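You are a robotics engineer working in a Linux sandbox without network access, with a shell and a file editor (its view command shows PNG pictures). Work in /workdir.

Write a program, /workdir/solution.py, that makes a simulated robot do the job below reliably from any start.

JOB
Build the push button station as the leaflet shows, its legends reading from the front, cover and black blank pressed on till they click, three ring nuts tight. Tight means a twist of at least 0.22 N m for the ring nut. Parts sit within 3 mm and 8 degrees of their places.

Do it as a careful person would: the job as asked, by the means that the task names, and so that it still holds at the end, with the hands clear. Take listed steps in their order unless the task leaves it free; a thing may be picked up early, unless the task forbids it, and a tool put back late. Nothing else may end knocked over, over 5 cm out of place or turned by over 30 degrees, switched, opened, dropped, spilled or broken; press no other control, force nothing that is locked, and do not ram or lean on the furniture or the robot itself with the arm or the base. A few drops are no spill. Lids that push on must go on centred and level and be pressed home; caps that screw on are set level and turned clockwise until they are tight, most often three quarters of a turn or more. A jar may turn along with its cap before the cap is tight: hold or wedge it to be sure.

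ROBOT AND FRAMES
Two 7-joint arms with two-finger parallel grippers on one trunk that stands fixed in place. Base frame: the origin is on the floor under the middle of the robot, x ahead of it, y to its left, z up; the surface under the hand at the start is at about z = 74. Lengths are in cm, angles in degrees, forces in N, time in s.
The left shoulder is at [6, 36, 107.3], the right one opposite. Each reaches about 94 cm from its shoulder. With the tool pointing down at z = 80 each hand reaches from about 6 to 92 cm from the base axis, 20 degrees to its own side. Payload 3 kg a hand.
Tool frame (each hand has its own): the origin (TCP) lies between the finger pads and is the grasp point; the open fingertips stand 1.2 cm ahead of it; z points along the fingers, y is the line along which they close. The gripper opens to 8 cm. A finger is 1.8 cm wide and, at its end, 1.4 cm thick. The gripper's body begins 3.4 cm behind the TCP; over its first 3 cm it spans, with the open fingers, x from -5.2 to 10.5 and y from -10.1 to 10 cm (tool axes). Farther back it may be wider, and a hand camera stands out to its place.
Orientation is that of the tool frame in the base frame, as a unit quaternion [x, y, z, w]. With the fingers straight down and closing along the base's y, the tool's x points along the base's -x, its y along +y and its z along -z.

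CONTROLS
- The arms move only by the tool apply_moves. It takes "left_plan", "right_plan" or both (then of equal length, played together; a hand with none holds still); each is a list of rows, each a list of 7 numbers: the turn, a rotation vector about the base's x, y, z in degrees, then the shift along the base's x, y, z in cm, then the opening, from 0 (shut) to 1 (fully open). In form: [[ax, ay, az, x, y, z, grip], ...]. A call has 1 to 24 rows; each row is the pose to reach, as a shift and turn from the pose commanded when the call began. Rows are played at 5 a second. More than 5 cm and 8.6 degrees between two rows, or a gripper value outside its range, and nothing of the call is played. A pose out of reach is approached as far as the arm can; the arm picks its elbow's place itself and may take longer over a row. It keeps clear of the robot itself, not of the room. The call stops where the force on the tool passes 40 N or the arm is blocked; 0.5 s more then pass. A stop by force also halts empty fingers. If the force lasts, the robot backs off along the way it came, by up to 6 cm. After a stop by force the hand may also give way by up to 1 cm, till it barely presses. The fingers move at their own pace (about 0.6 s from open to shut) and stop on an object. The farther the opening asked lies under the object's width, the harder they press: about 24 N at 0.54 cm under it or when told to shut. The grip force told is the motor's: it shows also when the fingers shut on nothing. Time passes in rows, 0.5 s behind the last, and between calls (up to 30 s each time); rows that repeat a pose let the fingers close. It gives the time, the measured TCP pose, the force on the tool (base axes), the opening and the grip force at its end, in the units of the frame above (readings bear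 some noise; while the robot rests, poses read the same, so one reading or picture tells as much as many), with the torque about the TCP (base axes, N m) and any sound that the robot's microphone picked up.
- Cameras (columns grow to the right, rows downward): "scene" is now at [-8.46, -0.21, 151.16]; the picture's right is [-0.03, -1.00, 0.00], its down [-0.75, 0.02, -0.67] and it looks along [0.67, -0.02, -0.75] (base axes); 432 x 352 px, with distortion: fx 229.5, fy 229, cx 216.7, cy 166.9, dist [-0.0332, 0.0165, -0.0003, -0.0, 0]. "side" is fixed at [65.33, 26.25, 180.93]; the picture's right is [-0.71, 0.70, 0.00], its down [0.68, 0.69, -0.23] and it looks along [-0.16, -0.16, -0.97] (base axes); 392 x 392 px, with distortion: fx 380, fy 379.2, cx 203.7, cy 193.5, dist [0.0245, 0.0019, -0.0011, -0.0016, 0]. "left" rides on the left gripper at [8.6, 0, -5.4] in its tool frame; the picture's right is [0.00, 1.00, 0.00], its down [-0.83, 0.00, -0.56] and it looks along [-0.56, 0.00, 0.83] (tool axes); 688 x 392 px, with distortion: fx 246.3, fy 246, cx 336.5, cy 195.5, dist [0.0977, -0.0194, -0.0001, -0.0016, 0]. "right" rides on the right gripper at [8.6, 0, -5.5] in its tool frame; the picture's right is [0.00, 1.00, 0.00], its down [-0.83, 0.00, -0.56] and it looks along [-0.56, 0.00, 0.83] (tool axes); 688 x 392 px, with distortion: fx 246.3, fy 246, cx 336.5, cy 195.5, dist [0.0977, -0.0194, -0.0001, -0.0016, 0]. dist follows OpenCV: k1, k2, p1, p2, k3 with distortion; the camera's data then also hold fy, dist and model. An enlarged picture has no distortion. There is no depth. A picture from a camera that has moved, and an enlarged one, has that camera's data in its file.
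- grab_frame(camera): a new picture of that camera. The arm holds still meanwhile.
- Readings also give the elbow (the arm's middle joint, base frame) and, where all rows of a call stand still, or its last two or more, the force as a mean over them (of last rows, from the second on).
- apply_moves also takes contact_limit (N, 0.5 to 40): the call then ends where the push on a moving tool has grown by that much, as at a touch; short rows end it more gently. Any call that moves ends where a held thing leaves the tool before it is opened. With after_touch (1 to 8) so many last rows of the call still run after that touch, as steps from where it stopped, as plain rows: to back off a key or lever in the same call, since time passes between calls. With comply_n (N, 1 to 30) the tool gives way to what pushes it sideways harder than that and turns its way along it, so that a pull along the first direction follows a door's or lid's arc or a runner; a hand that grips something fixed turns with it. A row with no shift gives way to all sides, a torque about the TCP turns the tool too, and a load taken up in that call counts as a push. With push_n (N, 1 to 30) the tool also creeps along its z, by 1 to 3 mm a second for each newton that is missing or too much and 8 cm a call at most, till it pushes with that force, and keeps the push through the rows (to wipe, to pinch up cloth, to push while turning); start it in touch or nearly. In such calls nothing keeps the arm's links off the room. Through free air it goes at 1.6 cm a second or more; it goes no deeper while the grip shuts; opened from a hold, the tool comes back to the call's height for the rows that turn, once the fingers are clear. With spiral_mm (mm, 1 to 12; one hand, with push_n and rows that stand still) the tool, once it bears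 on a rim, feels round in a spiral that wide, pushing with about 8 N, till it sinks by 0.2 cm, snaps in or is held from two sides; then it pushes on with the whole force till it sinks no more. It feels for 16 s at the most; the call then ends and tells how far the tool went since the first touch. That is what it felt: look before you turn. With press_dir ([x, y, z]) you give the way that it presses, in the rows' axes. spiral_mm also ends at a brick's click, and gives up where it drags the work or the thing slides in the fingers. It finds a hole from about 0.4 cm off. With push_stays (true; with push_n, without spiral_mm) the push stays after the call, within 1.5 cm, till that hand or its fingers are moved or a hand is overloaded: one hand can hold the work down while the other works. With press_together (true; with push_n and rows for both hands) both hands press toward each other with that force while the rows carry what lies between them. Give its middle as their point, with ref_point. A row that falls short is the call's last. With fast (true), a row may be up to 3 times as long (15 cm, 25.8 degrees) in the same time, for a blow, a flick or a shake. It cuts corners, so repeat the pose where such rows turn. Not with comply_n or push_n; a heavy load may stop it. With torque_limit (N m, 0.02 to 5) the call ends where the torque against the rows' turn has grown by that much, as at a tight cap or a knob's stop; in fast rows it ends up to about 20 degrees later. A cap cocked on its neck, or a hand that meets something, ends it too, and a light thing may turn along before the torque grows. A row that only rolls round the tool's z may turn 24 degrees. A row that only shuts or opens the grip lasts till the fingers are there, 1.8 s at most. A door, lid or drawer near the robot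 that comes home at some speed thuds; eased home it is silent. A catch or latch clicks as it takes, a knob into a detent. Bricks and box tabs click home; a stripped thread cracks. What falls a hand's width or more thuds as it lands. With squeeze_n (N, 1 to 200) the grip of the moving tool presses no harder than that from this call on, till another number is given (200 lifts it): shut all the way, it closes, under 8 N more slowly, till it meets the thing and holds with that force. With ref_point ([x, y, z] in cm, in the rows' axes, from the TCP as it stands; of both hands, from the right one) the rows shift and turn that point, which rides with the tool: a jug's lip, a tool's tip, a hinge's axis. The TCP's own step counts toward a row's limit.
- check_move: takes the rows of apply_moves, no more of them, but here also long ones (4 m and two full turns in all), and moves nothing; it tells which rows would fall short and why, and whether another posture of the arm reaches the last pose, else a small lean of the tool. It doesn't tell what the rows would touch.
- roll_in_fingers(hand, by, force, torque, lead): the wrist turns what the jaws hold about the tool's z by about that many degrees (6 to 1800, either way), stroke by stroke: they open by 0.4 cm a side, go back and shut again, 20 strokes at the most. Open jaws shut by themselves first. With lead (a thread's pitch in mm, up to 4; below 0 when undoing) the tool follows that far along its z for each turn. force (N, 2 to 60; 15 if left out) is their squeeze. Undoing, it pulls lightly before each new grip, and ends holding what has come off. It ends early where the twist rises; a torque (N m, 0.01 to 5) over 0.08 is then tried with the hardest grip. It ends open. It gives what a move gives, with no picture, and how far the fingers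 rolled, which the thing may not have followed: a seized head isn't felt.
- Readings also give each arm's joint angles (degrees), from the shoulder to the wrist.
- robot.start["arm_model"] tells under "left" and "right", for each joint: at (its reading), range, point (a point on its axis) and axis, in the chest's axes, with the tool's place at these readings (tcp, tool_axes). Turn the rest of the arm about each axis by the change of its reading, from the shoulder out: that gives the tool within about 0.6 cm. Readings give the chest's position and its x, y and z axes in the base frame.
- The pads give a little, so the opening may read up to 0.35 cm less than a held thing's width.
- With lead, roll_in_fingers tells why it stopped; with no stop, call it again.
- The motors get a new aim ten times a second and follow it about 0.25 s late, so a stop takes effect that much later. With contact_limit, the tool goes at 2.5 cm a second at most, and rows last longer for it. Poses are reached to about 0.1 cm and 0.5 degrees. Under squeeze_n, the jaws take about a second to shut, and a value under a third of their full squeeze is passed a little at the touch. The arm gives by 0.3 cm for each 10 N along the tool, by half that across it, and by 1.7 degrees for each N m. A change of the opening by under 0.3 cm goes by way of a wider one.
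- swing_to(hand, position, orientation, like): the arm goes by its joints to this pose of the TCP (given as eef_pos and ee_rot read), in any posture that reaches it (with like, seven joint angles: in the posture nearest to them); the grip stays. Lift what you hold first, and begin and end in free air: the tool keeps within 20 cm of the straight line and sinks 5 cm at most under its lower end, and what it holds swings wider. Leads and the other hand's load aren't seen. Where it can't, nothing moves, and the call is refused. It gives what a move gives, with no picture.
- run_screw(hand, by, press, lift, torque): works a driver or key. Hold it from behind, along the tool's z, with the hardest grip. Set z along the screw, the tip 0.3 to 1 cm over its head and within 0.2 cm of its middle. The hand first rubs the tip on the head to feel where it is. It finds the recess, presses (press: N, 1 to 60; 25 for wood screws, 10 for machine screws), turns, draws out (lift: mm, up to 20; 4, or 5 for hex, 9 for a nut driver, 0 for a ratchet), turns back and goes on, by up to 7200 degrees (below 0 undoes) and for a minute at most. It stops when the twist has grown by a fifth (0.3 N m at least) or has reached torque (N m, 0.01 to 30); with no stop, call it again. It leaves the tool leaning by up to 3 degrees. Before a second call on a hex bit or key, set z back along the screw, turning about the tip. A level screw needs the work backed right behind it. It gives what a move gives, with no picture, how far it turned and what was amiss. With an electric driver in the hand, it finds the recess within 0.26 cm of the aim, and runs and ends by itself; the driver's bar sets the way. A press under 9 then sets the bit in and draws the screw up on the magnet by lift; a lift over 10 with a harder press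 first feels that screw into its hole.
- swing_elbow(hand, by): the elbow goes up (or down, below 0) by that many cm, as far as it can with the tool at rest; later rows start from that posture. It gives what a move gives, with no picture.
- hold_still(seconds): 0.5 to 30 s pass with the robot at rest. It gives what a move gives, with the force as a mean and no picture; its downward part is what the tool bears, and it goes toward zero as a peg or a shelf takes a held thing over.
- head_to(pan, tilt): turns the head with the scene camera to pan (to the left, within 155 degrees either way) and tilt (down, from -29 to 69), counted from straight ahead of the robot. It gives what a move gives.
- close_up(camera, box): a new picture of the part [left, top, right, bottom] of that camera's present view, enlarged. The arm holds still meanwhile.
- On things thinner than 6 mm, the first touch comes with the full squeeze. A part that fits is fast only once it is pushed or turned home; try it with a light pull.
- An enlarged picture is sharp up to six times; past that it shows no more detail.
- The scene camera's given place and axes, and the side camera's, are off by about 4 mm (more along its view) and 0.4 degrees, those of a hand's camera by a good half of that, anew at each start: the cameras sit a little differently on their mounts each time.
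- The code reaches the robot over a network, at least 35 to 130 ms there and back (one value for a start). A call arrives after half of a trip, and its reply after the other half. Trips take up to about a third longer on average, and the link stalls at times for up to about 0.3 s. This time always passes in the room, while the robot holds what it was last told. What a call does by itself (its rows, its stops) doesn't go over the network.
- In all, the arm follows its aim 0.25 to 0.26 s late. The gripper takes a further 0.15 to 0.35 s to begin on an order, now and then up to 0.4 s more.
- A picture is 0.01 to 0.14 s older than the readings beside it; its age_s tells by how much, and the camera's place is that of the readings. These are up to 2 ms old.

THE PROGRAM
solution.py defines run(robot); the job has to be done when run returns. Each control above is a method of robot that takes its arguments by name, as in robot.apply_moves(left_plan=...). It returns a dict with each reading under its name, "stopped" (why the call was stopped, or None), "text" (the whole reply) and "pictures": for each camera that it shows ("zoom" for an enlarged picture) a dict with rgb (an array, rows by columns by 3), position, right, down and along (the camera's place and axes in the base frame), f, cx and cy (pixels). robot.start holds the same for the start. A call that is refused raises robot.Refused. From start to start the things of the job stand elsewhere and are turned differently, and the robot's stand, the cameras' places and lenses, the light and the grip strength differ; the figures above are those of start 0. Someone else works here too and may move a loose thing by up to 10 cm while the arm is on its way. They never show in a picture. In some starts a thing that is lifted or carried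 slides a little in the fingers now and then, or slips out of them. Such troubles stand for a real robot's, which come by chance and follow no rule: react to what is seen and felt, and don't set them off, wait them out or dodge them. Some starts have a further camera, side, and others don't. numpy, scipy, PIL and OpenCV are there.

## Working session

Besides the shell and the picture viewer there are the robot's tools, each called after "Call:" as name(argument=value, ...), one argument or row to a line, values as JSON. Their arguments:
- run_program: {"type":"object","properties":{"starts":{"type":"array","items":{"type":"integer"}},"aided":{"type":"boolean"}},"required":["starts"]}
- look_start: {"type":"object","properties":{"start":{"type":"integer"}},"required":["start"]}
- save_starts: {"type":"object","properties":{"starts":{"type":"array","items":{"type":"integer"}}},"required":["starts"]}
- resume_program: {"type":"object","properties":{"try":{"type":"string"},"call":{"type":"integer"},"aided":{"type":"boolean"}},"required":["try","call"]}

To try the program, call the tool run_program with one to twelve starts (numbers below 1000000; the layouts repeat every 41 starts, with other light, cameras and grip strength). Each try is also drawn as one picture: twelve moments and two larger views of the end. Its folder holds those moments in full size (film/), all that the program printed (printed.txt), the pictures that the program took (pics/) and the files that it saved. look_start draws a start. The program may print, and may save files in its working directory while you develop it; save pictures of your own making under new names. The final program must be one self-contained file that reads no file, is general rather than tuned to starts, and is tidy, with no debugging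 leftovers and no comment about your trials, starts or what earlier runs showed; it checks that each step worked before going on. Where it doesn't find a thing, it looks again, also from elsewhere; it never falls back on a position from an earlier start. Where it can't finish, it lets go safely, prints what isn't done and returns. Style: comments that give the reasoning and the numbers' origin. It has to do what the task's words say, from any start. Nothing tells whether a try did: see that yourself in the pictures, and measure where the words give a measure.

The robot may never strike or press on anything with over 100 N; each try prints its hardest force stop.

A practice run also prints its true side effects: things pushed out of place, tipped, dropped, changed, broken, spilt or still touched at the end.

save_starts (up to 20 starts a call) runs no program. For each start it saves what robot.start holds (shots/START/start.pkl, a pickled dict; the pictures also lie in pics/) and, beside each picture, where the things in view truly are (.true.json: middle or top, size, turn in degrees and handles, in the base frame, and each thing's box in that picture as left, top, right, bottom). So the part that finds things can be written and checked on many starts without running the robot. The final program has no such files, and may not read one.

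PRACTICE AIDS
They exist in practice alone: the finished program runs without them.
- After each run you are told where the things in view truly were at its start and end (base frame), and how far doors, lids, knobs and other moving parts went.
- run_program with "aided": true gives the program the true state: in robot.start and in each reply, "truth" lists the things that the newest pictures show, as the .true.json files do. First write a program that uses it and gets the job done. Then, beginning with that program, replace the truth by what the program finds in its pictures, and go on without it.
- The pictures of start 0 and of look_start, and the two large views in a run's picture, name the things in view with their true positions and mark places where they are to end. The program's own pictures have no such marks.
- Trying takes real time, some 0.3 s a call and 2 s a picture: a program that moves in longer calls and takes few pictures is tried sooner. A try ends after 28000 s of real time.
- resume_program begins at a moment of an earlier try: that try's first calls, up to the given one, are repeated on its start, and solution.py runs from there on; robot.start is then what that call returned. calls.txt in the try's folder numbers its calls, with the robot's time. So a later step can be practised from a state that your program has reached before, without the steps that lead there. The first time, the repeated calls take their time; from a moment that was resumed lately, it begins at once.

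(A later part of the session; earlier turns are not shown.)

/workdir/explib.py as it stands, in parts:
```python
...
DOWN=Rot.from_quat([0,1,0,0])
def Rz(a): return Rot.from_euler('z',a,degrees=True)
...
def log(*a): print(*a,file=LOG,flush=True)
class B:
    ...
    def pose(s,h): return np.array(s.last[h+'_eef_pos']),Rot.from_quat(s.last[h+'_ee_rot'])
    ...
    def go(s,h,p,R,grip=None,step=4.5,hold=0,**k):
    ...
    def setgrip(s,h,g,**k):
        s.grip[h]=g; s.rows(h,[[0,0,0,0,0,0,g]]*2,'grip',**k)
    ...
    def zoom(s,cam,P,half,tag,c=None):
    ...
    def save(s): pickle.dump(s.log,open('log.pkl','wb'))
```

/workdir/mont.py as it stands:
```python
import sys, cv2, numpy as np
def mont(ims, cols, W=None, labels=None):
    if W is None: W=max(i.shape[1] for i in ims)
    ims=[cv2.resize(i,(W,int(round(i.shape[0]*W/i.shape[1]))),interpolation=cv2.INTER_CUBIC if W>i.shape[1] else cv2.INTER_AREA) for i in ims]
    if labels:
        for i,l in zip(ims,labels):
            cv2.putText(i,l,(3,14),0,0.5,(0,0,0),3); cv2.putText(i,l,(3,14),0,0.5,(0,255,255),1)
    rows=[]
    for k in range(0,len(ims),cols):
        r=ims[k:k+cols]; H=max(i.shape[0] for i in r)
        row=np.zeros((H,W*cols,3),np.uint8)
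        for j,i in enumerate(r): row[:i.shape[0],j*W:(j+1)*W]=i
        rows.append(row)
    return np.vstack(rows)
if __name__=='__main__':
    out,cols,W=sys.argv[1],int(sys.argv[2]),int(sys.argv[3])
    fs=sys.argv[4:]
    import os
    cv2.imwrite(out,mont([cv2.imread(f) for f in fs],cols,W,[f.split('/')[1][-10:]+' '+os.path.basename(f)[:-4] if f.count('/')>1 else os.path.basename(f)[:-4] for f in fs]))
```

View /workdir/tmp/m.png

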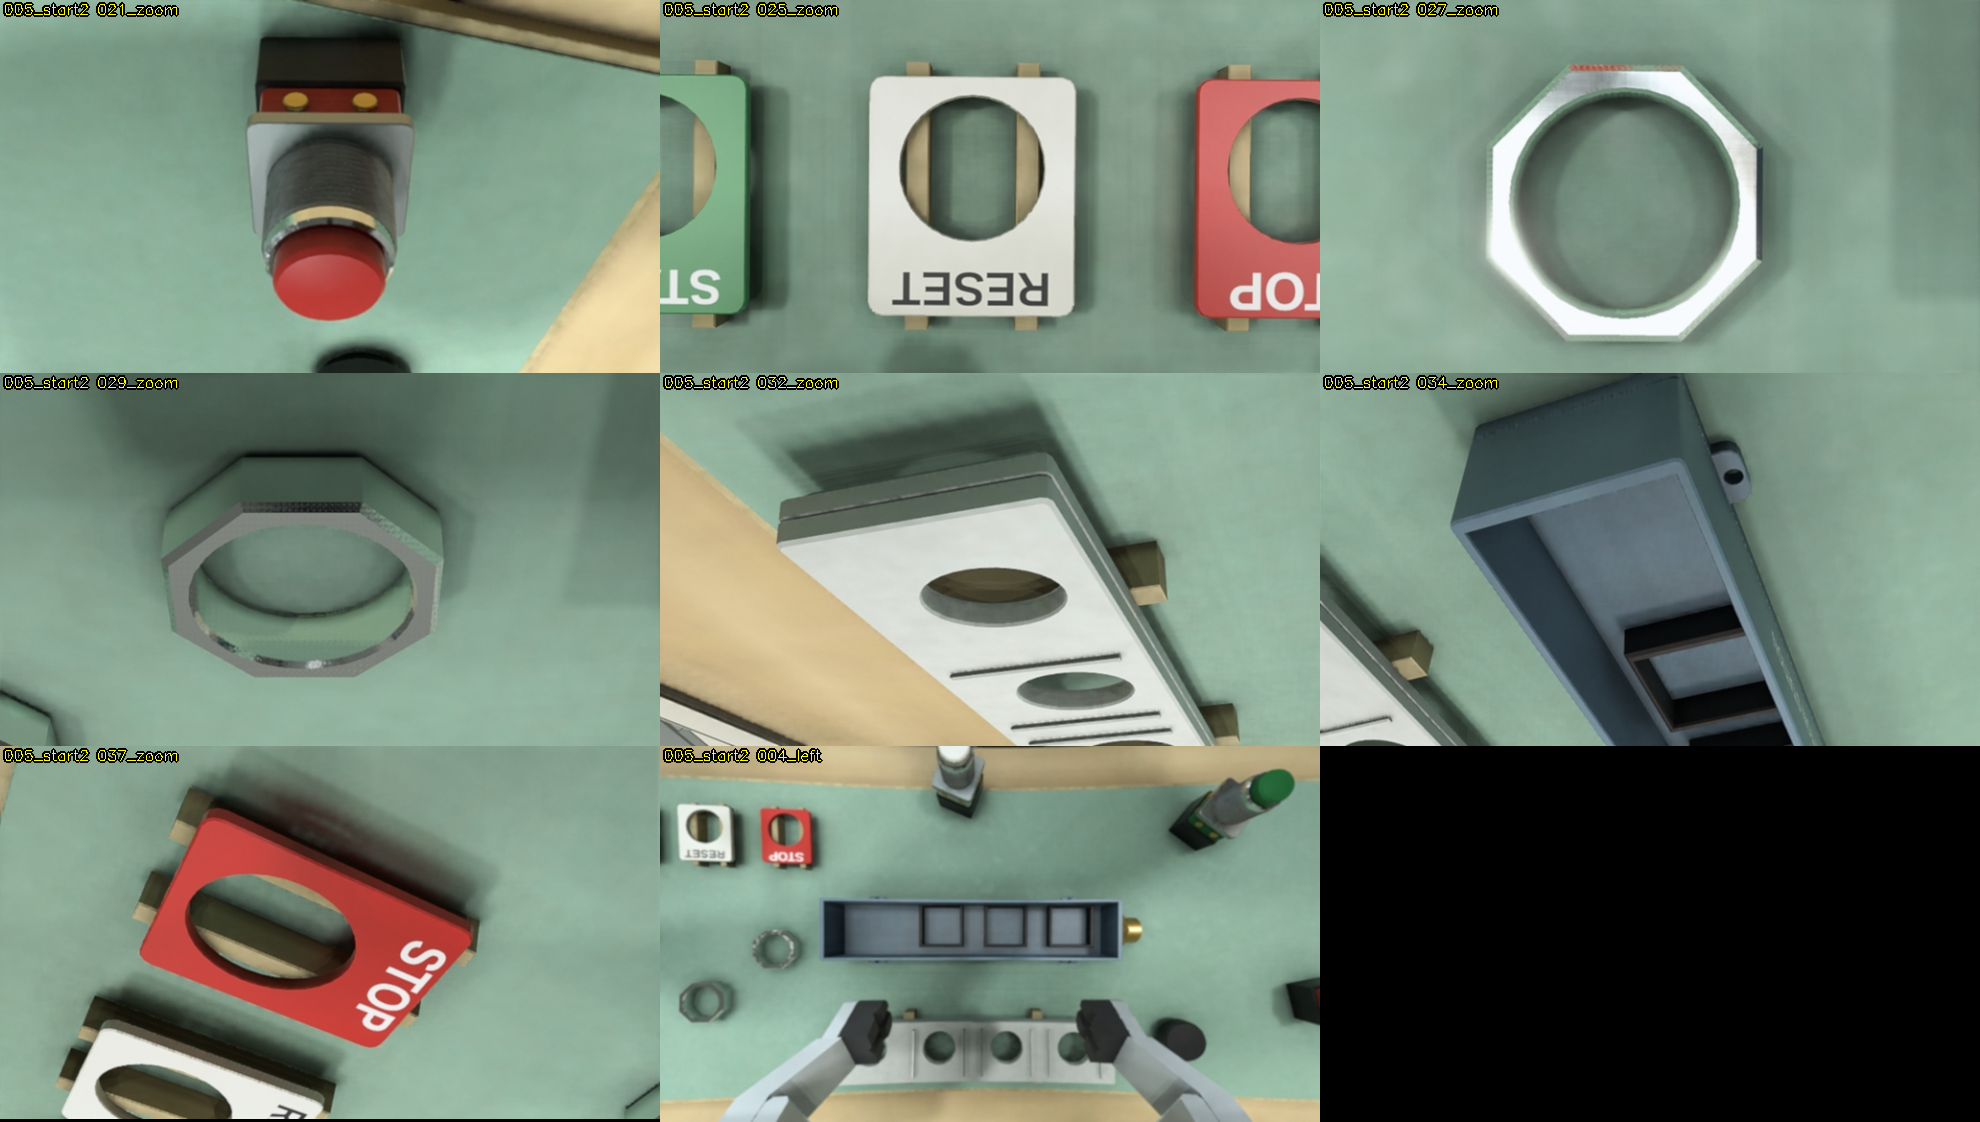

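```bash
cd /workdir; cat > vis.py <<'EOF'
import numpy as np, cv2, pickle
np.set_printoptions(precision=3,suppress=True,linewidth=160)
def proj(c,P):
    d=np.asarray(P,float)-c['position']; z=d@c['along']; x=(d@c['right'])/z; y=(d@c['down'])/z
    if 'dist' in c:
        k1,k2,p1,p2,k3=c['dist']; r=x*x+y*y; g=1+r*(k1+r*(k2+r*k3))
        x,y=x*g+2*p1*x*y+p2*(r+2*x*x), y*g+p1*(r+2*y*y)+2*p2*x*y
    return np.stack([c['cx']+c['f']*x,c['cy']+c.get('fy',c['f'])*y],-1)
def ortho(c,O,U,V,nu,nv,res):
    u=(np.arange(nu)-(nu-1)/2)*res; v=(np.arange(nv)-(nv-1)/2)*res
    P=np.array(O)+u[None,:,None]*np.array(U)+v[:,None,None]*np.array(V)
    m=proj(c,P).astype(np.float32)
    return cv2.remap(c['rgb'],m[...,0],m[...,1],cv2.INTER_LINEAR)
def edges(c,O,U,L,thr=6,w=0.1,V=None):
    res=0.005; n=int(2*L/res)+1
    V=V if V is not None else np.cross([0,0,1],U)
    im=ortho(c,O,U,V,n,9,res).astype(float).mean(0)
    from scipy.ndimage import gaussian_filter1d as g
    d=np.linalg.norm(g(im,3,axis=0,order=1),axis=1)*10
    k=[i for i in range(1,n-1) if d[i]>thr and d[i]>=d[i-1] and d[i]>d[i+1]]
    return [(round((i-(n-1)/2)*res,3),int(d[i])) for i in k]
EOF
python3 - <<'EOF'
from vis import *
L=pickle.load(open('runs/005_start2/log.pkl','rb'))
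C=[l[1] for l in L]
print('box rim y',edges(C[0],[48,-8,78.7],[0,1,0],16,10)); 
print('box rim x',edges(C[2],[48,-1,78.7],[1,0,0],4,6))
print('box rim y2',edges(C[2],[48,-8,78.7],[0,1,0],16,6))
print('box rim y3',edges(C[3],[48,-8,78.7],[0,1,0],16,6))
for z in (76.0,76.3,76.6):
  print('sock y',z,edges(C[2],[48,-8,z],[0,1,0],16,6))
  print('sock x',z,edges(C[2],[48,1.75,z],[1,0,0],4,6))
print('cover y',edges(C[4],[59.4,-8,77.1],[0,1,0],16,14))
print('cover y',edges(C[5],[59.4,-8,77.1],[0,1,0],16,10))
print('cover x',edges(C[5],[59.8,1.75,77.1],[1,0,0],4,8))
print('plate x',edges(C[11],[39,-33,76.1],[1,0,0],4,20))
print('plate y',edges(C[11],[38.5,-33,76.1],[0,1,0],3,20))
print('nut x',edges(C[12],[50,-27.5,75.9],[1,0,0],3,14))
print('nut y',edges(C[12],[50,-27.5,75.9],[0,1,0],3,14))
a=np.radians(13);U=np.array([np.cos(a),np.sin(a),0]);V=np.cross([0,0,1],U)
print('op',edges(C[9],[54.6,25.1,81.7],U,3,14))
print('op',edges(C[9],[54.6,25.1,81.7],V,3,14))
print('op fl',edges(C[9],[54.6,25.1,78.7],V,3,14))
for off in (1.9,1.8,1.75,1.7,1.5,1.2): print('op side',off,edges(C[8],np.array([54.6,25.1,74.9])-U*off,[0,0,1],8,14,V=V))
for z in (.5,1.5,2.5,3.6): print('op w',z,edges(C[8],np.array([54.6,25.1,74.9+z])-U*1.8,V,3,14,V=[0,0,1]))
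print('barrel',edges(C[8],np.array([54.6,25.1,74.9+5]),V,3,14,V=[0,0,1]))
print('blank',edges(C[7],[58.7,12.4,76.5],[0,1,0],3,14))
for off in (1.9,1.5): print('blank',off,edges(C[7],[58.7-off,12.4,74.9],[0,0,1],3,3,V=[0,1,0]))
print('cov end',edges(C[14],[59.8,-21.5,75.7],[0,0,1],3,6,V=[1,0,0]))
EOF
```

```text
box rim y [(-13.265, 62), (-11.475, 34), (-4.92, 53), (-4.815, 17), (-4.655, 40), (-4.63, 40), (-4.41, 34), (-4.16, 16), (-1.18, 41), (-0.93, 33), (-0.785, 36), (-0.565, 11), (1.105, 55), (1.21, 29), (1.315, 17), (1.42, 25), (1.665, 11), (4.695, 49), (4.89, 38), (5.04, 21), (5.145, 58), (6.37, 13), (6.475, 13), (6.865, 43), (7.195, 38), (7.4, 41), (10.005, 18), (10.46, 44), (10.88, 44), (11.075, 25), (11.175, 10), (11.735, 23), (13.275, 78), (13.635, 62), (14.185, 73), (15.27, 32)]
box rim x [(-2.975, 27), (-2.92, 61), (-2.72, 120), (-2.63, 7), (-2.48, 22), (-2.395, 19), (1.42, 51), (1.51, 40), (1.96, 8), (1.995, 8), (2.115, 49), (2.175, 13), (2.42, 86), (2.63, 64), (2.675, 58), (2.815, 18), (2.92, 12), (2.96, 12), (3.05, 8)]
box rim y2 [(0.87, 239), (0.94, 10), (0.985, 9), (1.105, 98), (1.19, 55), (1.37, 46), (1.425, 53), (1.57, 12), (1.67, 17), (4.195, 12), (4.545, 14), (4.695, 70), (4.765, 9), (4.845, 12), (4.91, 68), (5.09, 55), (5.155, 101), (5.31, 6), (6.405, 28), (6.765, 9), (6.855, 75), (6.955, 6), (7.1, 7), (7.21, 66), (7.405, 79), (10.005, 36), (10.44, 65), (10.83, 9), (10.91, 79), (11.09, 60), (11.14, 47), (11.73, 36), (11.82, 6), (11.89, 6), (13.31, 116), (13.645, 106), (13.945, 8), (14.065, 6), (14.19, 137), (15.285, 61), (15.6, 339)]
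box rim y3 [(-15.17, 304), (-13.63, 26), (-13.585, 30), (-13.275, 97), (-13.205, 56), (-11.53, 7), (-11.46, 54), (-11.36, 11), (-11.27, 6), (-11.165, 6), (-11.045, 6), (-10.86, 6), (-4.9, 108), (-4.835, 47), (-4.655, 82), (-4.585, 9), (-4.48, 6), (-4.44, 6), (-4.375, 61), (-4.27, 21), (-4.0, 9), (-1.155, 104), (-1.1, 31), (-0.93, 61), (-0.845, 20), (-0.77, 38), (-0.64, 15), (-0.605, 15), (-0.53, 12), (-0.455, 205)]
sock y 76.0 [(0.85, 233), (0.93, 10), (0.995, 7), (1.115, 91), (1.21, 51), (1.41, 44), (1.47, 52), (1.745, 15), (4.585, 11), (4.985, 13), (5.145, 65), (5.22, 9), (5.315, 12), (5.385, 63), (5.585, 52), (5.66, 93), (5.78, 6), (7.06, 25), (7.425, 7), (7.465, 8), (7.57, 70), (7.645, 7), (7.965, 61), (8.19, 74), (11.11, 31), (11.505, 13), (11.59, 60), (12.03, 8), (12.12, 73), (12.325, 56), (12.38, 45), (12.97, 13), (13.04, 34), (13.13, 7), (14.745, 45), (14.815, 108), (15.195, 98), (15.53, 9), (15.795, 118)]
sock x 76.0 [(-3.61, 11), (-3.56, 9), (-3.465, 72), (-3.355, 92), (-3.075, 115), (-2.84, 20), (-2.745, 41), (-2.66, 21), (-2.5, 25), (-2.395, 25), (-2.235, 34), (-2.055, 11), (1.205, 8), (1.31, 105), (1.405, 54), (1.51, 67), (1.595, 60), (1.725, 30), (2.175, 6), (2.355, 67), (2.425, 12), (2.7, 83), (2.935, 67), (2.99, 78), (3.165, 82), (3.25, 35), (3.305, 34), (3.38, 6), (3.435, 7)]
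sock y 76.3 [(0.855, 233), (0.93, 10), (0.995, 7), (1.115, 92), (1.21, 51), (1.405, 44), (1.465, 52), (1.735, 15), (4.54, 11), (4.935, 13), (5.095, 65), (5.17, 9), (5.265, 12), (5.33, 63), (5.53, 52), (5.605, 94), (5.72, 6), (6.99, 25), (7.385, 8), (7.49, 70), (7.565, 7), (7.88, 61), (8.1, 74), (10.99, 32), (11.38, 13), (11.465, 60), (11.895, 8), (11.985, 74), (12.185, 56), (12.245, 45), (12.83, 13), (12.895, 34), (12.98, 7), (13.06, 6), (14.58, 46), (14.645, 109), (15.02, 99), (15.355, 8), (15.615, 120)]
sock x 76.3 [(-3.565, 10), (-3.47, 81), (-3.32, 97), (-3.035, 115), (-2.795, 21), (-2.71, 41), (-2.625, 20), (-2.47, 24), (-2.365, 24), (-2.26, 33), (-2.225, 34), (-2.065, 11), (1.195, 8), (1.295, 107), (1.395, 55), (1.495, 67), (1.575, 60), (1.705, 32), (2.125, 7), (2.325, 68), (2.4, 12), (2.67, 85), (2.905, 68), (2.96, 88), (3.08, 18), (3.17, 113), (3.225, 15), (3.265, 33), (3.36, 8)]
sock y 76.6 [(0.855, 234), (0.93, 10), (0.995, 7), (1.115, 93), (1.205, 52), (1.4, 45), (1.46, 52), (1.725, 15), (4.5, 11), (4.89, 13), (5.045, 66), (5.12, 9), (5.21, 12), (5.28, 64), (5.475, 53), (5.55, 95), (5.66, 6), (6.92, 26), (7.31, 8), (7.41, 71), (7.485, 7), (7.8, 61), (8.015, 75), (10.865, 32), (11.255, 14), (11.335, 61), (11.76, 8), (11.85, 74), (12.05, 57), (12.105, 45), (12.685, 13), (12.75, 34), (12.835, 7), (12.915, 6), (14.415, 46), (14.48, 110), (14.85, 99), (15.18, 8), (15.435, 122)]
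sock x 76.6 [(-3.825, 8), (-3.51, 14), (-3.425, 96), (-3.275, 107), (-2.995, 115), (-2.765, 22), (-2.67, 40), (-2.595, 21), (-2.435, 26), (-2.335, 20), (-2.205, 37), (-2.005, 11), (-1.93, 6), (1.28, 107), (1.38, 58), (1.48, 67), (1.555, 59), (1.68, 33), (2.115, 7), (2.3, 69), (2.365, 11), (2.64, 84), (2.87, 68), (2.93, 110), (3.13, 125), (3.19, 16), (3.225, 33), (3.325, 7)]
cover y [(-15.265, 308), (-13.62, 44), (-11.465, 92), (-11.115, 47), (-10.305, 15), (-8.255, 83), (-5.885, 17), (-5.795, 31), (-5.67, 59), (-5.56, 30), (-5.415, 18), (-4.835, 90), (-4.675, 48), (-1.66, 81), (-0.95, 20), (-0.855, 20), (-0.76, 23), (0.875, 24), (0.975, 66), (1.065, 46), (1.775, 103), (4.795, 41), (4.925, 64), (5.645, 26), (5.735, 40), (5.955, 18), (7.285, 21), (7.365, 27), (7.465, 53), (7.605, 16), (8.35, 90), (11.185, 52), (11.5, 76), (12.085, 18), (12.25, 55), (12.355, 60), (12.52, 24), (12.605, 18), (13.67, 57), (15.355, 279)]
cover y [(1.675, 409), (1.775, 151), (1.875, 14), (2.075, 16), (2.185, 13), (4.4, 11), (4.455, 12), (4.52, 12), (4.7, 15), (4.79, 74), (4.9, 51), (4.96, 85), (5.595, 31), (5.665, 60), (5.72, 64), (5.775, 83), (5.9, 36), (5.955, 21), (7.36, 86), (7.435, 126), (7.515, 57), (7.64, 51), (7.69, 28), (7.765, 11), (8.35, 166), (8.43, 11), (9.565, 14), (10.81, 13), (10.92, 12), (11.1, 14), (11.19, 84), (11.44, 57), (11.525, 118), (12.065, 12), (12.225, 115), (12.315, 171), (12.415, 63), (12.53, 37), (12.59, 12), (13.65, 90), (15.945, 340)]
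cover x [(-3.23, 10), (-2.95, 79), (-2.87, 49), (-2.085, 193), (-2.0, 21), (-1.76, 12), (-1.69, 15), (-1.495, 8), (0.55, 14), (0.64, 18), (0.875, 13), (0.945, 108), (1.03, 60), (1.075, 71), (2.7, 57), (2.78, 108), (3.815, 18)]
plate x [(-3.955, 319), (-2.335, 142), (-1.88, 187), (-1.72, 41), (1.055, 166), (1.785, 255), (1.885, 252), (2.085, 253), (2.185, 252), (2.365, 259), (2.47, 266), (2.7, 165), (3.89, 260)]
plate y [(-2.595, 184), (-1.955, 229), (-1.8, 118), (-1.35, 117), (-1.27, 36), (-0.84, 29), (0.455, 20), (0.505, 111), (0.965, 134), (1.085, 243), (1.735, 190)]
nut x [(-2.565, 329), (-1.675, 44), (-1.6, 211), (-1.32, 218), (-1.245, 69), (-1.205, 63), (-1.115, 27), (-1.045, 16), (1.55, 75), (1.67, 184), (1.96, 181), (2.04, 95), (2.09, 33), (2.465, 340)]
nut y [(-2.29, 61), (-2.21, 167), (-1.97, 182), (-1.91, 73), (-1.85, 44), (-1.33, 19), (1.045, 59), (1.115, 235), (1.24, 15), (1.345, 294), (1.43, 73), (1.615, 15), (1.825, 15)]
op [(-1.755, 14), (-1.705, 215), (-1.535, 267), (-1.42, 276), (-1.33, 210), (-1.25, 66), (0.97, 47), (1.055, 259), (1.16, 198), (1.23, 46), (1.285, 236), (1.48, 249), (1.58, 19)]
op [(-2.385, 15), (-1.52, 243), (-1.335, 166), (-1.275, 88), (-1.09, 92), (-0.99, 26), (1.18, 111), (1.265, 87), (1.355, 18), (1.425, 25), (1.48, 235), (1.66, 243), (1.89, 25), (2.15, 29), (2.255, 14)]
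op fl [(-1.82, 223), (-1.595, 156), (-1.535, 80), (-1.315, 81), (-1.19, 23), (1.365, 100), (1.46, 77), (1.57, 15), (1.655, 26), (1.715, 214), (1.935, 225), (2.2, 22), (2.505, 27)]
op side 1.9 [(-0.505, 299), (0.05, 88), (0.145, 38), (1.94, 33), (2.1, 41), (2.155, 44), (3.225, 92), (3.555, 186), (3.63, 183), (3.76, 17), (3.815, 28), (3.875, 136), (3.975, 89), (4.03, 101), (4.125, 92), (4.18, 91), (4.275, 87), (4.33, 96), (4.42, 89), (4.475, 97), (4.57, 95), (4.625, 108), (4.715, 84), (4.765, 100), (4.865, 82), (4.915, 101), (5.015, 103), (5.065, 112), (5.16, 108), (5.215, 124), (5.305, 99), (5.36, 122), (5.455, 121), (5.51, 120), (5.6, 111), (5.655, 130), (5.75, 110), (5.805, 171), (5.9, 97), (6.2, 143), (6.345, 257), (6.865, 76), (7.035, 20), (7.64, 82)]
op side 1.8 [(-0.58, 298), (-0.02, 88), (0.075, 37), (1.88, 33), (2.04, 41), (2.095, 44), (3.175, 92), (3.5, 186), (3.58, 182), (3.71, 17), (3.765, 28), (3.825, 136), (3.93, 89), (3.98, 101), (4.075, 92), (4.13, 90), (4.225, 87), (4.28, 97), (4.375, 88), (4.43, 97), (4.525, 95), (4.575, 109), (4.67, 84), (4.72, 100), (4.82, 83), (4.875, 101), (4.97, 103), (5.025, 112), (5.115, 106), (5.17, 124), (5.265, 99), (5.32, 121), (5.415, 122), (5.47, 120), (5.56, 111), (5.615, 129), (5.71, 109), (5.765, 170), (5.86, 96), (6.16, 142), (6.31, 255), (6.83, 76), (7.005, 20), (7.61, 82)]
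op side 1.75 [(-0.615, 294), (-0.055, 88), (0.04, 37), (1.85, 33), (2.01, 41), (2.065, 44), (3.145, 92), (3.475, 185), (3.555, 181), (3.685, 17), (3.74, 28), (3.8, 135), (3.905, 89), (3.955, 101), (4.05, 91), (4.11, 90), (4.2, 86), (4.255, 96), (4.35, 89), (4.405, 96), (4.5, 95), (4.555, 108), (4.645, 84), (4.7, 102), (4.795, 81), (4.85, 101), (4.945, 102), (5.0, 112), (5.095, 107), (5.15, 125), (5.245, 98), (5.295, 121), (5.395, 122), (5.45, 119), (5.54, 111), (5.595, 130), (5.69, 110), (5.745, 171), (5.84, 95), (6.145, 143), (6.29, 256), (6.815, 76), (6.985, 20), (7.595, 82)]
op side 1.7 [(-0.655, 297), (-0.09, 87), (0.005, 37), (1.82, 33), (1.98, 41), (2.035, 44), (3.12, 92), (3.45, 185), (3.525, 181), (3.66, 17), (3.715, 28), (3.775, 135), (3.88, 89), (3.935, 100), (4.03, 91), (4.085, 91), (4.18, 86), (4.235, 96), (4.325, 88), (4.38, 96), (4.475, 93), (4.53, 107), (4.625, 84), (4.675, 101), (4.775, 82), (4.83, 101), (4.925, 103), (4.98, 114), (5.075, 108), (5.13, 124), (5.22, 98), (5.275, 121), (5.375, 121), (5.43, 119), (5.52, 110), (5.575, 129), (5.67, 109), (5.725, 171), (5.82, 95), (6.125, 142), (6.27, 255), (6.8, 76), (6.97, 20), (7.58, 82)]
op side 1.5 [(-0.805, 298), (-0.235, 86), (-0.14, 37), (1.695, 33), (1.86, 40), (1.915, 44), (3.01, 91), (3.345, 184), (3.425, 180), (3.56, 17), (3.615, 28), (3.675, 135), (3.78, 89), (3.835, 101), (3.93, 91), (3.985, 90), (4.08, 86), (4.14, 95), (4.235, 87), (4.29, 95), (4.385, 94), (4.44, 108), (4.535, 84), (4.585, 100), (4.685, 82), (4.74, 101), (4.84, 102), (4.895, 112), (4.99, 107), (5.04, 123), (5.14, 97), (5.19, 121), (5.29, 121), (5.345, 119), (5.44, 110), (5.49, 129), (5.59, 108), (5.645, 169), (5.745, 95), (6.05, 141), (6.2, 253), (6.73, 75), (6.905, 20), (7.52, 81)]
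op side 1.2 [(-1.03, 292), (-0.45, 86), (-0.35, 37), (1.515, 33), (1.68, 40), (1.735, 43), (2.85, 90), (3.19, 183), (3.27, 178), (3.405, 16), (3.465, 28), (3.525, 134), (3.63, 88), (3.685, 100), (3.785, 90), (3.84, 90), (3.94, 85), (3.995, 96), (4.09, 87), (4.15, 95), (4.245, 93), (4.3, 107), (4.4, 82), (4.45, 100), (4.555, 81), (4.605, 100), (4.705, 102), (4.765, 111), (4.86, 107), (4.915, 123), (5.01, 96), (5.065, 120), (5.17, 121), (5.225, 118), (5.32, 110), (5.37, 127), (5.475, 108), (5.53, 167), (5.63, 93), (5.94, 140), (6.09, 251), (6.63, 74), (6.81, 20), (7.435, 80)]
op w 0.5 [(-1.725, 82), (1.815, 82), (2.705, 26)]
op w 1.5 [(-1.71, 91), (1.815, 113), (2.135, 23)]
op w 2.5 [(-1.665, 155), (-1.585, 77), (-1.52, 63), (-1.005, 62), (-0.5, 80), (0.62, 77), (1.125, 69), (1.635, 83), (1.69, 83), (1.745, 140), (1.835, 19)]
op w 3.6 [(-1.825, 86), (-1.755, 15), (-1.72, 16), (1.72, 18), (1.87, 42), (1.945, 115)]
barrel [(-1.445, 103), (-1.26, 17), (-1.185, 14), (-0.78, 31), (-0.635, 24), (-0.295, 18), (-0.2, 16), (0.485, 14), (0.875, 26), (0.96, 32), (1.025, 17), (1.34, 22), (1.555, 166)]
blank [(-1.795, 167), (-1.68, 37), (1.865, 21), (1.975, 179)]
blank 1.9 [(-0.635, 316), (-0.405, 3), (-0.305, 3), (-0.175, 6), (0.0, 33), (0.095, 47), (0.24, 18), (0.34, 9), (0.43, 15), (0.475, 27), (0.525, 4), (0.565, 3), (0.675, 28), (1.485, 37)]
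blank 1.5 [(-1.01, 316), (-0.67, 3), (-0.535, 7), (-0.36, 32), (-0.26, 46), (-0.11, 18), (-0.005, 8), (0.08, 14), (0.13, 26), (0.18, 4), (0.335, 27), (1.165, 36)]
cov end [(-1.75, 307), (-1.045, 6), (-0.93, 9), (-0.855, 10), (-0.775, 10), (-0.72, 10), (-0.645, 16), (-0.545, 16), (-0.465, 10), (0.08, 8), (0.2, 14), (0.485, 30), (0.54, 51), (0.915, 7), (0.975, 73), (1.025, 69), (1.46, 165), (1.525, 6), (1.59, 48), (2.855, 133), (2.965, 8)]
```

```bash
cd /workdir; cat >> explib.py <<'EOF'
def exact(b,h,p,R,n=3):
    for i in range(n):
        b.go(h,p,R,hold=1)
        q,Q=b.pose(h)
        if np.linalg.norm(q-p)<0.03 and (Q*R.inv()).magnitude()<0.003: break
def short(T,*names):
    for n in names: log('   TRUE',n,T[n]['centre'],T[n]['yaw'],T[n]['tilt'],T[n]['foot_top_z'])
EOF
cat > exp3.py <<'EOF'
def run(robot):
    b=B(robot); T=b.T
    C=lambda n: np.array(T[n]['centre'])
    b.go('right',[45,-50,105],DOWN)
    bx=C('station box')+[0,-1,0]
    h='left'
    for k,(col,dy) in enumerate((('white',9.75),('green',3.25),('red',-3.25))):
        n=col+' button operator'; p=C(n); yaw=(T[n]['yaw']+45)%90-45; R=Rz(yaw)*DOWN
        g=p+[0,0,1.7]
        b.go(h,g+[0,0,10],R,grip=0.7)
        exact(b,h,g+[0,0,4],R)
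        b.go(h,g,R,contact_limit=5)
        b.setgrip(h,0)
        b.go(h,g+[0,0,10],R)
        b.zoom(h,b.pose(h)[0]-[0,0,2],4.5,'held'); short(T,n)
        t=np.array([bx[0]-0.45,bx[1]+dy,75.2+5.1])
        b.go(h,t+[0,0,10],DOWN)
        exact(b,h,t+[0,0,2.5],DOWN)
        b.zoom(h,t-[0,0,2],4.5,'over'); short(T,n)
        b.go(h,t-[0,0,.5],DOWN,step=0.3,contact_limit=6)
        b.zoom(h,t-[0,0,2],4.5,'in'); short(T,n)
        b.setgrip(h,0.55)
        b.go(h,t+[0,0,10],DOWN)
        b.zoom(h,t-[0,0,2],4.5,'left'); short(T,n)
    b.save()
EOF
cat explib.py exp3.py > solution.py
```

```text
(no output)
```

Call:
run_program(
  starts=[2],
  aided=true,
)

```text
start 2: the program ran to its end; ended at 65 s after 55 calls; force stops 0; side effects: none; picture: runs/006_start2/film.png
truly, at the start (base frame, cm): white button operator middle [34.0, -9.3, 78.3], turned 158.0 degrees; white legend plate middle [39.0, -33.0, 75.9], turned -90.0 degrees; green button operator middle [37.5, 14.3, 78.3], turned 52.0 degrees; green legend plate middle [39.0, -40.0, 75.9], turned -90.0 degrees; red button operator middle [54.6, 25.1, 78.3], turned -167.0 degrees; red legend plate middle [39.0, -26.0, 75.9], turned -90.0 degrees; station cover middle [59.8, -8.0, 76.5], turned -90.0 degrees; ring nut middle [50.0, -27.5, 75.4], turned -90.0 degrees; ring nut middle [55.0, -33.7, 75.4], turned -90.0 degrees; ring nut middle [48.7, -41.1, 75.4], turned -166.0 degrees; black hole blank middle [58.7, 12.4, 75.7], turned -7.0 degrees; station box middle [48.0, -7.0, 76.8], turned -90.0 degrees; green kit board middle [49.0, -8.0, 75.0], turned -90.0 degrees; leaflet middle [85.4, -11.4, 87.3], turned -84.0 degrees; blue work shirt middle [61.7, -57.7, 78.4]
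truly, at the end (base frame, cm): white button operator middle [47.6, 1.8, 78.9], turned -179.0 degrees; white legend plate middle [39.0, -33.0, 75.9], turned -90.0 degrees; green button operator middle [47.6, -4.7, 78.9], turned 90.0 degrees; green legend plate middle [39.0, -40.0, 75.9], turned -90.0 degrees; red button operator middle [47.6, -11.2, 78.9], turned -180.0 degrees; red legend plate middle [39.0, -26.0, 75.9], turned -90.0 degrees; station cover middle [59.8, -8.0, 76.5], turned -90.0 degrees; ring nut middle [50.0, -27.5, 75.4], turned -90.0 degrees; ring nut middle [55.0, -33.7, 75.4], turned -90.0 degrees; ring nut middle [48.7, -41.1, 75.4], turned -166.0 degrees; black hole blank middle [58.7, 12.4, 75.7], turned -7.0 degrees; station box middle [48.0, -7.0, 76.8], turned -90.0 degrees; green kit board middle [49.0, -8.0, 75.0], turned -90.0 degrees; blue work shirt middle [61.7, -57.7, 78.4]; leaflet middle [85.4, -11.4, 87.3], turned -84.0 degrees
```

```bash
cd /workdir; d=$(ls -d runs/006*); grep -v "times;" $d/log.txt | cut -c1-210 | head -42; python3 mont.py tmp/m.png 4 480 $(ls $d/pics/*_zoom.png)
```

```text
go [ 45 -50 105] right t 2.0 [44.91, -49.85, 105.22] [-0.001, 1.0, 0.002, 0.001] F [0.2, -1.0, -0.2] T [-0.02, -0.01, 0.01] w 7.98 0.0 stop None {}
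go [34.  -9.3 90. ] left t 4.3 [33.91, -9.35, 89.96] [0.191, 0.982, 0.001, -0.001] F [0.1, 0.3, 0.8] T [-0.06, -0.03, 0.04] w 5.61 0.1 stop None {}
go [34.  -9.3 84. ] left t 5.5 [34.05, -9.35, 83.98] [0.19, 0.982, -0.001, -0.001] F [0.7, -0.4, 0.6] T [-0.01, -0.03, 0.04] w 5.61 0.1 stop None {}
go [34.  -9.3 84. ] left t 6.5 [33.95, -9.21, 84.02] [0.19, 0.982, -0.001, 0.003] F [0.3, -0.4, 0.5] T [-0.01, 0.0, 0.02] w 5.61 0.0 stop None {}
go [34.  -9.3 84. ] left t 7.5 [34.09, -9.34, 84.02] [0.19, 0.982, -0.001, -0.001] F [-0.2, -0.1, 0.4] T [-0.01, -0.04, 0.02] w 5.61 0.1 stop None {}
go [34.  -9.3 80. ] left t 9.7 [33.92, -9.4, 80.03] [0.193, 0.981, 0.002, -0.002] F [0.0, -1.0, -1.1] T [0.0, 0.0, 0.0] w 5.61 0.1 stop None {}
grip left t 11.6 [33.95, -9.38, 80.02] [0.193, 0.981, 0.002, -0.002] F [-0.9, -0.6, 0.3] T [-0.04, 0.02, 0.03] w 2.97 19.8 stop None {}
go [34.  -9.3 90. ] left t 13.5 [33.81, -9.36, 90.11] [0.189, 0.982, 0.0, 0.002] F [0.4, 0.9, -1.5] T [0.0, -0.01, 0.0] w 2.97 19.8 stop None {}
   TRUE white button operator [33.9, -9.4, 88.4] 159.0 1 [85.0, 91.9]
go [47.55  1.75 90.3 ] left t 15.8 [47.7, 1.75, 90.1] [0.003, 1.0, 0.001, 0.002] F [0.3, 0.2, -0.8] T [0.01, 0.03, 0.01] w 2.97 20.1 stop None {}
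go [47.55  1.75 82.8 ] left t 17.7 [47.81, 1.73, 82.95] [-0.002, 1.0, 0.001, -0.003] F [-0.6, 0.0, -0.9] T [-0.03, 0.0, -0.02] w 2.97 19.7 stop None {}
go [47.55  1.75 82.8 ] left t 18.7 [47.55, 1.85, 82.83] [0.002, 1.0, -0.004, 0.001] F [-0.1, -0.2, -0.8] T [-0.04, -0.01, 0.0] w 2.97 19.7 stop None {}
go [47.55  1.75 82.8 ] left t 19.7 [47.52, 1.74, 82.8] [-0.002, 1.0, 0.001, 0.002] F [0.6, -0.5, -1.1] T [0.01, -0.02, -0.02] w 2.97 19.9 stop None {}
   TRUE white button operator [47.6, 1.7, 81.1] -179.0 1 [77.7, 84.6]
go [47.55  1.75 79.8 ] left t 22.4 [47.5, 1.82, 80.62] [-0.001, 1.0, -0.001, -0.002] F [0.8, -0.6, -0.2] T [0.01, 0.0, 0.01] w 2.97 20.7 stop stopped in row 10 (left hand): the force on the tool changed by as m
   TRUE white button operator [47.6, 1.8, 78.9] -179.0 0 [75.5, 82.3]
grip left t 23.9 [47.5, 1.82, 80.61] [-0.001, 1.0, -0.001, -0.002] F [0.3, 0.0, 0.9] T [0.02, 0.0, 0.01] w 4.34 0.1 stop None {}
go [47.55  1.75 90.3 ] left t 25.0 [47.47, 1.93, 90.24] [0.0, 1.0, 0.003, 0.0] F [1.1, 0.6, 0.5] T [0.0, 0.04, -0.01] w 4.34 0.0 stop None {}
   TRUE white button operator [47.6, 1.8, 78.9] -179.0 0 [75.5, 82.3]
go [37.5 14.3 90. ] left t 26.7 [37.47, 14.03, 90.02] [0.327, 0.945, -0.002, 0.0] F [-0.8, -0.2, 0.5] T [0.01, 0.03, 0.0] w 5.56 0.0 stop None {}
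go [37.5 14.3 84. ] left t 27.9 [37.35, 14.36, 84.0] [0.327, 0.945, 0.0, 0.0] F [0.1, -0.9, 0.3] T [-0.02, -0.01, -0.01] w 5.56 0.1 stop None {}
go [37.5 14.3 84. ] left t 28.9 [37.55, 14.23, 84.01] [0.326, 0.945, 0.0, 0.0] F [0.0, -0.4, 0.2] T [-0.02, -0.01, 0.0] w 5.56 0.0 stop None {}
go [37.5 14.3 84. ] left t 29.8 [37.59, 14.37, 84.08] [0.322, 0.947, 0.0, 0.0] F [0.3, 0.0, 0.0] T [0.0, 0.01, 0.01] w 5.56 0.2 stop None {}
go [37.5 14.3 80. ] left t 32.0 [37.38, 14.22, 80.06] [0.327, 0.945, 0.0, 0.0] F [-0.5, 0.6, -0.3] T [0.02, -0.01, 0.02] w 5.56 0.1 stop None {}
grip left t 33.6 [37.38, 14.24, 80.04] [0.327, 0.945, 0.0, 0.0] F [0.7, -0.3, 1.0] T [0.0, 0.01, 0.05] w 2.98 19.8 stop None {}
go [37.5 14.3 90. ] left t 34.8 [37.58, 14.36, 89.91] [0.327, 0.945, 0.0, 0.0] F [1.0, 0.9, -1.2] T [0.03, 0.01, 0.01] w 2.98 20.3 stop None {}
   TRUE green button operator [37.6, 14.4, 88.2] 52.0 1 [84.8, 91.7]
go [47.55 -4.75 90.3 ] left t 36.5 [47.49, -4.56, 90.25] [-0.001, 1.0, 0.001, -0.001] F [-0.2, -0.9, -0.9] T [-0.01, 0.01, -0.03] w 2.98 20.1 stop None {}
go [47.55 -4.75 82.8 ] left t 37.6 [47.64, -4.96, 83.04] [0.001, 1.0, 0.0, -0.001] F [-0.4, 0.0, -1.5] T [0.01, 0.0, -0.03] w 2.98 20.0 stop None {}
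go [47.55 -4.75 82.8 ] left t 38.6 [47.52, -4.68, 82.79] [0.0, 1.0, 0.001, -0.001] F [-0.4, -0.3, -1.4] T [-0.02, 0.02, 0.0] w 2.98 19.6 stop None {}
go [47.55 -4.75 82.8 ] left t 39.6 [47.6, -4.8, 82.74] [0.001, 1.0, 0.0, 0.003] F [0.3, 0.3, -1.8] T [-0.02, 0.01, 0.0] w 2.98 20.5 stop None {}
   TRUE green button operator [47.6, -4.8, 81.0] 90.0 1 [77.6, 84.5]
go [47.55 -4.75 79.8 ] left t 42.0 [47.63, -4.74, 80.62] [0.0, 1.0, 0.0, -0.001] F [0.1, 1.5, 0.4] T [-0.02, -0.03, 0.01] w 2.98 19.7 stop stopped in row 9 (left hand): the force on the tool changed by as much 
   TRUE green button operator [47.7, -4.7, 78.9] 90.0 1 [75.5, 82.4]
grip left t 43.5 [47.65, -4.64, 80.63] [0.0, 1.0, 0.0, -0.001] F [-0.5, -0.2, -0.6] T [-0.03, 0.02, 0.0] w 4.47 0.1 stop None {}
go [47.55 -4.75 90.3 ] left t 44.7 [47.41, -4.64, 90.09] [0.0, 1.0, 0.0, 0.0] F [0.1, 0.5, -0.5] T [0.01, 0.05, 0.02] w 4.47 0.0 stop None {}
   TRUE green button operator [47.6, -4.7, 78.9] 90.0 0 [75.5, 82.3]
go [54.6 25.1 90. ] left t 46.7 [54.68, 24.74, 90.03] [-0.114, 0.993, -0.003, 0.0] F [-0.1, -0.3, 1.1] T [0.07, 0.03, -0.01] w 5.56 0.1 stop None {}
go [54.6 25.1 84. ] left t 47.9 [54.73, 25.09, 84.05] [-0.115, 0.993, 0.003, 0.002] F [0.4, 0.7, -0.2] T [0.0, -0.01, -0.01] w 5.56 0.2 stop None {}
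go [54.6 25.1 84. ] left t 48.9 [54.55, 25.13, 84.07] [-0.115, 0.993, 0.0, -0.003] F [0.1, 0.0, 0.0] T [0.01, -0.03, 0.03] w 5.56 0.1 stop None {}
go [54.6 25.1 84. ] left t 49.9 [54.54, 25.13, 84.07] [-0.111, 0.994, -0.002, 0.002] F [-0.2, 0.9, -0.1] T [-0.02, 0.0, 0.03] w 5.56 0.0 stop None {}
go [54.6 25.1 80. ] left t 52.1 [54.59, 25.35, 80.04] [-0.111, 0.994, -0.002, 0.002] F [1.4, -0.7, 0.2] T [-0.01, -0.04, -0.01] w 5.56 0.0 stop None {}
```

View /workdir/tmp/m.png

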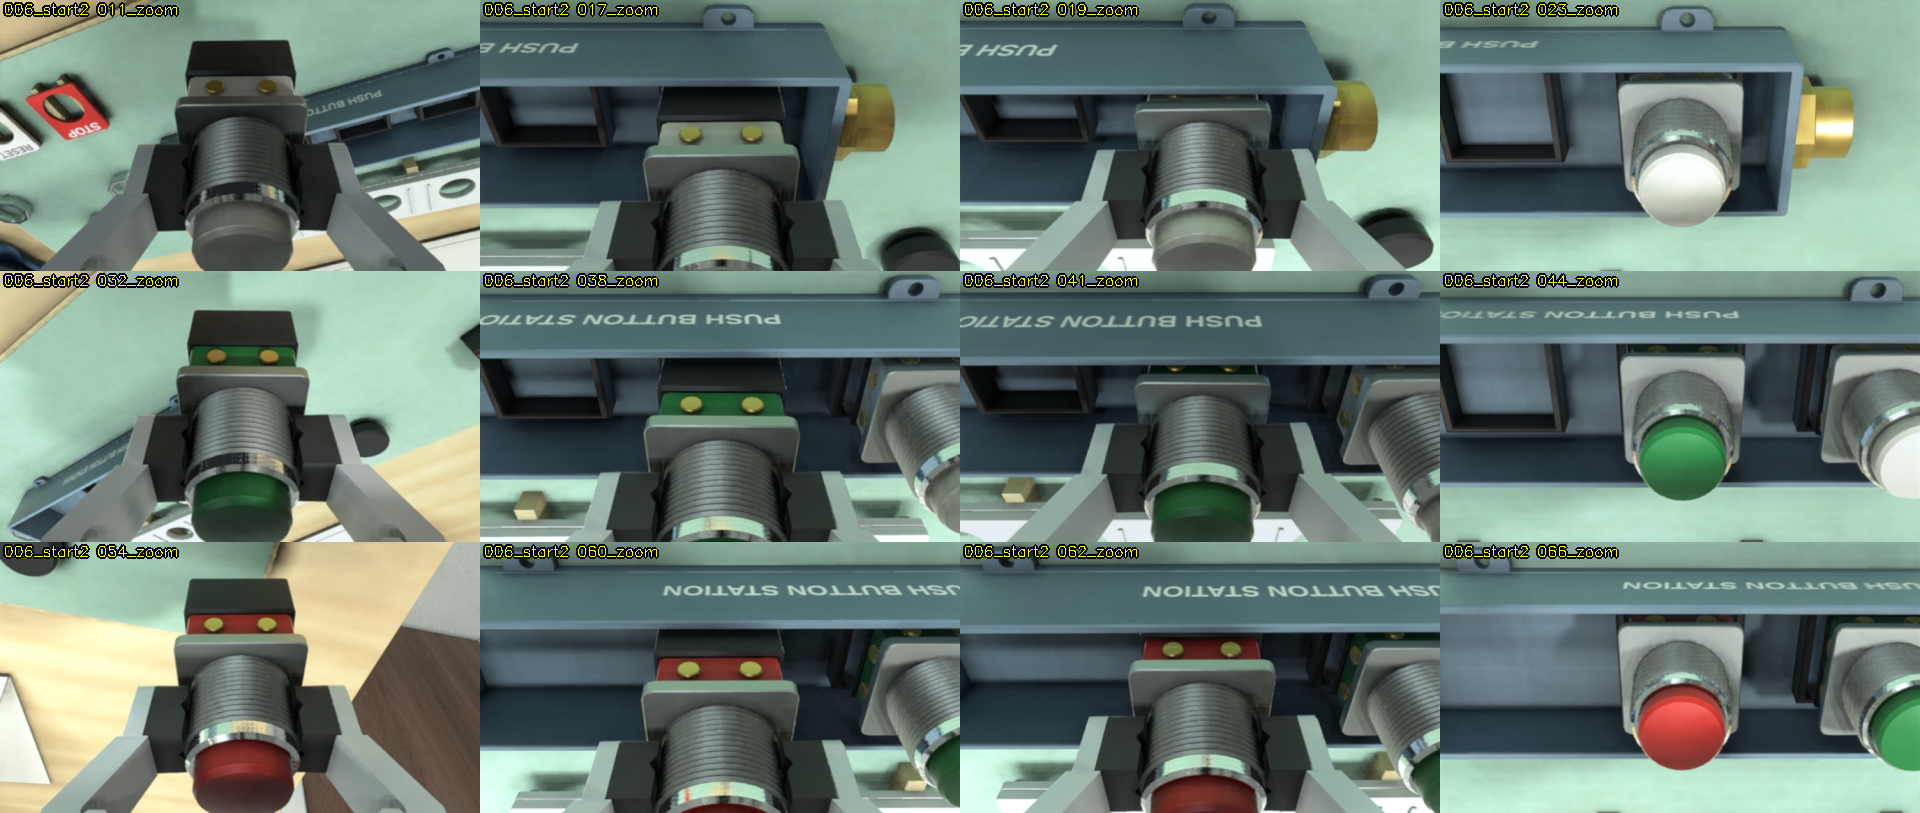

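```bash
cd /workdir; tail -3 runs/006_start2/calls.txt; cat > exp4.py <<'EOF'
def run(robot):
    b=B(robot); T=b.T
    h='left'
    b.grip[h]=0.55
    b.go(h,[48,0,95],DOWN,hold=2)
    out=[]
    def mv(d,hold=1,n=1):
        rows=[[0,0,0,*(np.array(d)*(i+1)/n),0.55] for i in range(n)]; rows+=[rows[-1]]*hold
        r=robot.apply_moves(left_plan=[[float(x) for x in q] for q in rows]); b.last=r
        out.append((d,hold,n,r['left_eef_pos'],r['left_ee_rot'],r['t']))
    for i in range(4): mv([0,0,0])
    for i in range(8): mv([0.05,0,0])
    for i in range(8): mv([-0.05,0,0])
    for i in range(8): mv([0,0.3*(-1)**i,0])
    for i in range(8): mv([0,0,3*(-1)**i])
    for i in range(8): mv([0,0,3*(-1)**i],hold=8)
    for i in range(8): mv([0,0,3*(-1)**i],n=15)
    for i in range(6): mv([0,12*(-1)**i,0],n=3)
    for i in range(3):
        r=robot.hold_still(seconds=1); out.append(([0,0,0],-1,0,r['left_eef_pos'],r['left_ee_rot'],r['t']))
    pickle.dump(out,open('noise.pkl','wb'))
EOF
cat explib.py exp4.py > solution.py
```

```text
53 64.2 s apply_moves
54 65.2 s apply_moves
55 65.3 s close_up
```

Call:
resume_program(
  try="006_start2",
  call=55,
  aided=true,
)

```text
start 2: the program ran to its end; ended at 164 s after 62 calls; force stops 0; side effects: none; picture: runs/007_start2/film.png
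truly, at the start (base frame, cm): white button operator middle [34.0, -9.3, 78.3], turned 158.0 degrees; white legend plate middle [39.0, -33.0, 75.9], turned -90.0 degrees; green button operator middle [37.5, 14.3, 78.3], turned 52.0 degrees; green legend plate middle [39.0, -40.0, 75.9], turned -90.0 degrees; red button operator middle [54.6, 25.1, 78.3], turned -167.0 degrees; red legend plate middle [39.0, -26.0, 75.9], turned -90.0 degrees; station cover middle [59.8, -8.0, 76.5], turned -90.0 degrees; ring nut middle [50.0, -27.5, 75.4], turned -90.0 degrees; ring nut middle [55.0, -33.7, 75.4], turned -90.0 degrees; ring nut middle [48.7, -41.1, 75.4], turned -166.0 degrees; black hole blank middle [58.7, 12.4, 75.7], turned -7.0 degrees; station box middle [48.0, -7.0, 76.8], turned -90.0 degrees; green kit board middle [49.0, -8.0, 75.0], turned -90.0 degrees; leaflet middle [85.4, -11.4, 87.3], turned -84.0 degrees; blue work shirt middle [61.7, -57.7, 78.4]
truly, at the end (base frame, cm): white button operator middle [47.6, 1.8, 78.9], turned -179.0 degrees; white legend plate middle [39.0, -33.0, 75.9], turned -90.0 degrees; green button operator middle [47.6, -4.7, 78.9], turned 90.0 degrees; green legend plate middle [39.0, -40.0, 75.9], turned -90.0 degrees; red button operator middle [47.6, -11.3, 78.9], turned -180.0 degrees; red legend plate middle [39.0, -26.0, 75.9], turned -90.0 degrees; station cover middle [59.8, -8.0, 76.5], turned -90.0 degrees; ring nut middle [50.0, -27.5, 75.4], turned -90.0 degrees; ring nut middle [55.0, -33.7, 75.4], turned -90.0 degrees; ring nut middle [48.7, -41.1, 75.4], turned -166.0 degrees; black hole blank middle [58.7, 12.4, 75.7], turned -7.0 degrees; station box middle [48.0, -7.0, 76.8], turned -90.0 degrees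; green kit board middle [49.0, -8.0, 75.0], turned -90.0 degrees; blue work shirt middle [61.7, -57.7, 78.4]; leaflet middle [85.4, -11.4, 87.3], turned -84.0 degrees
```

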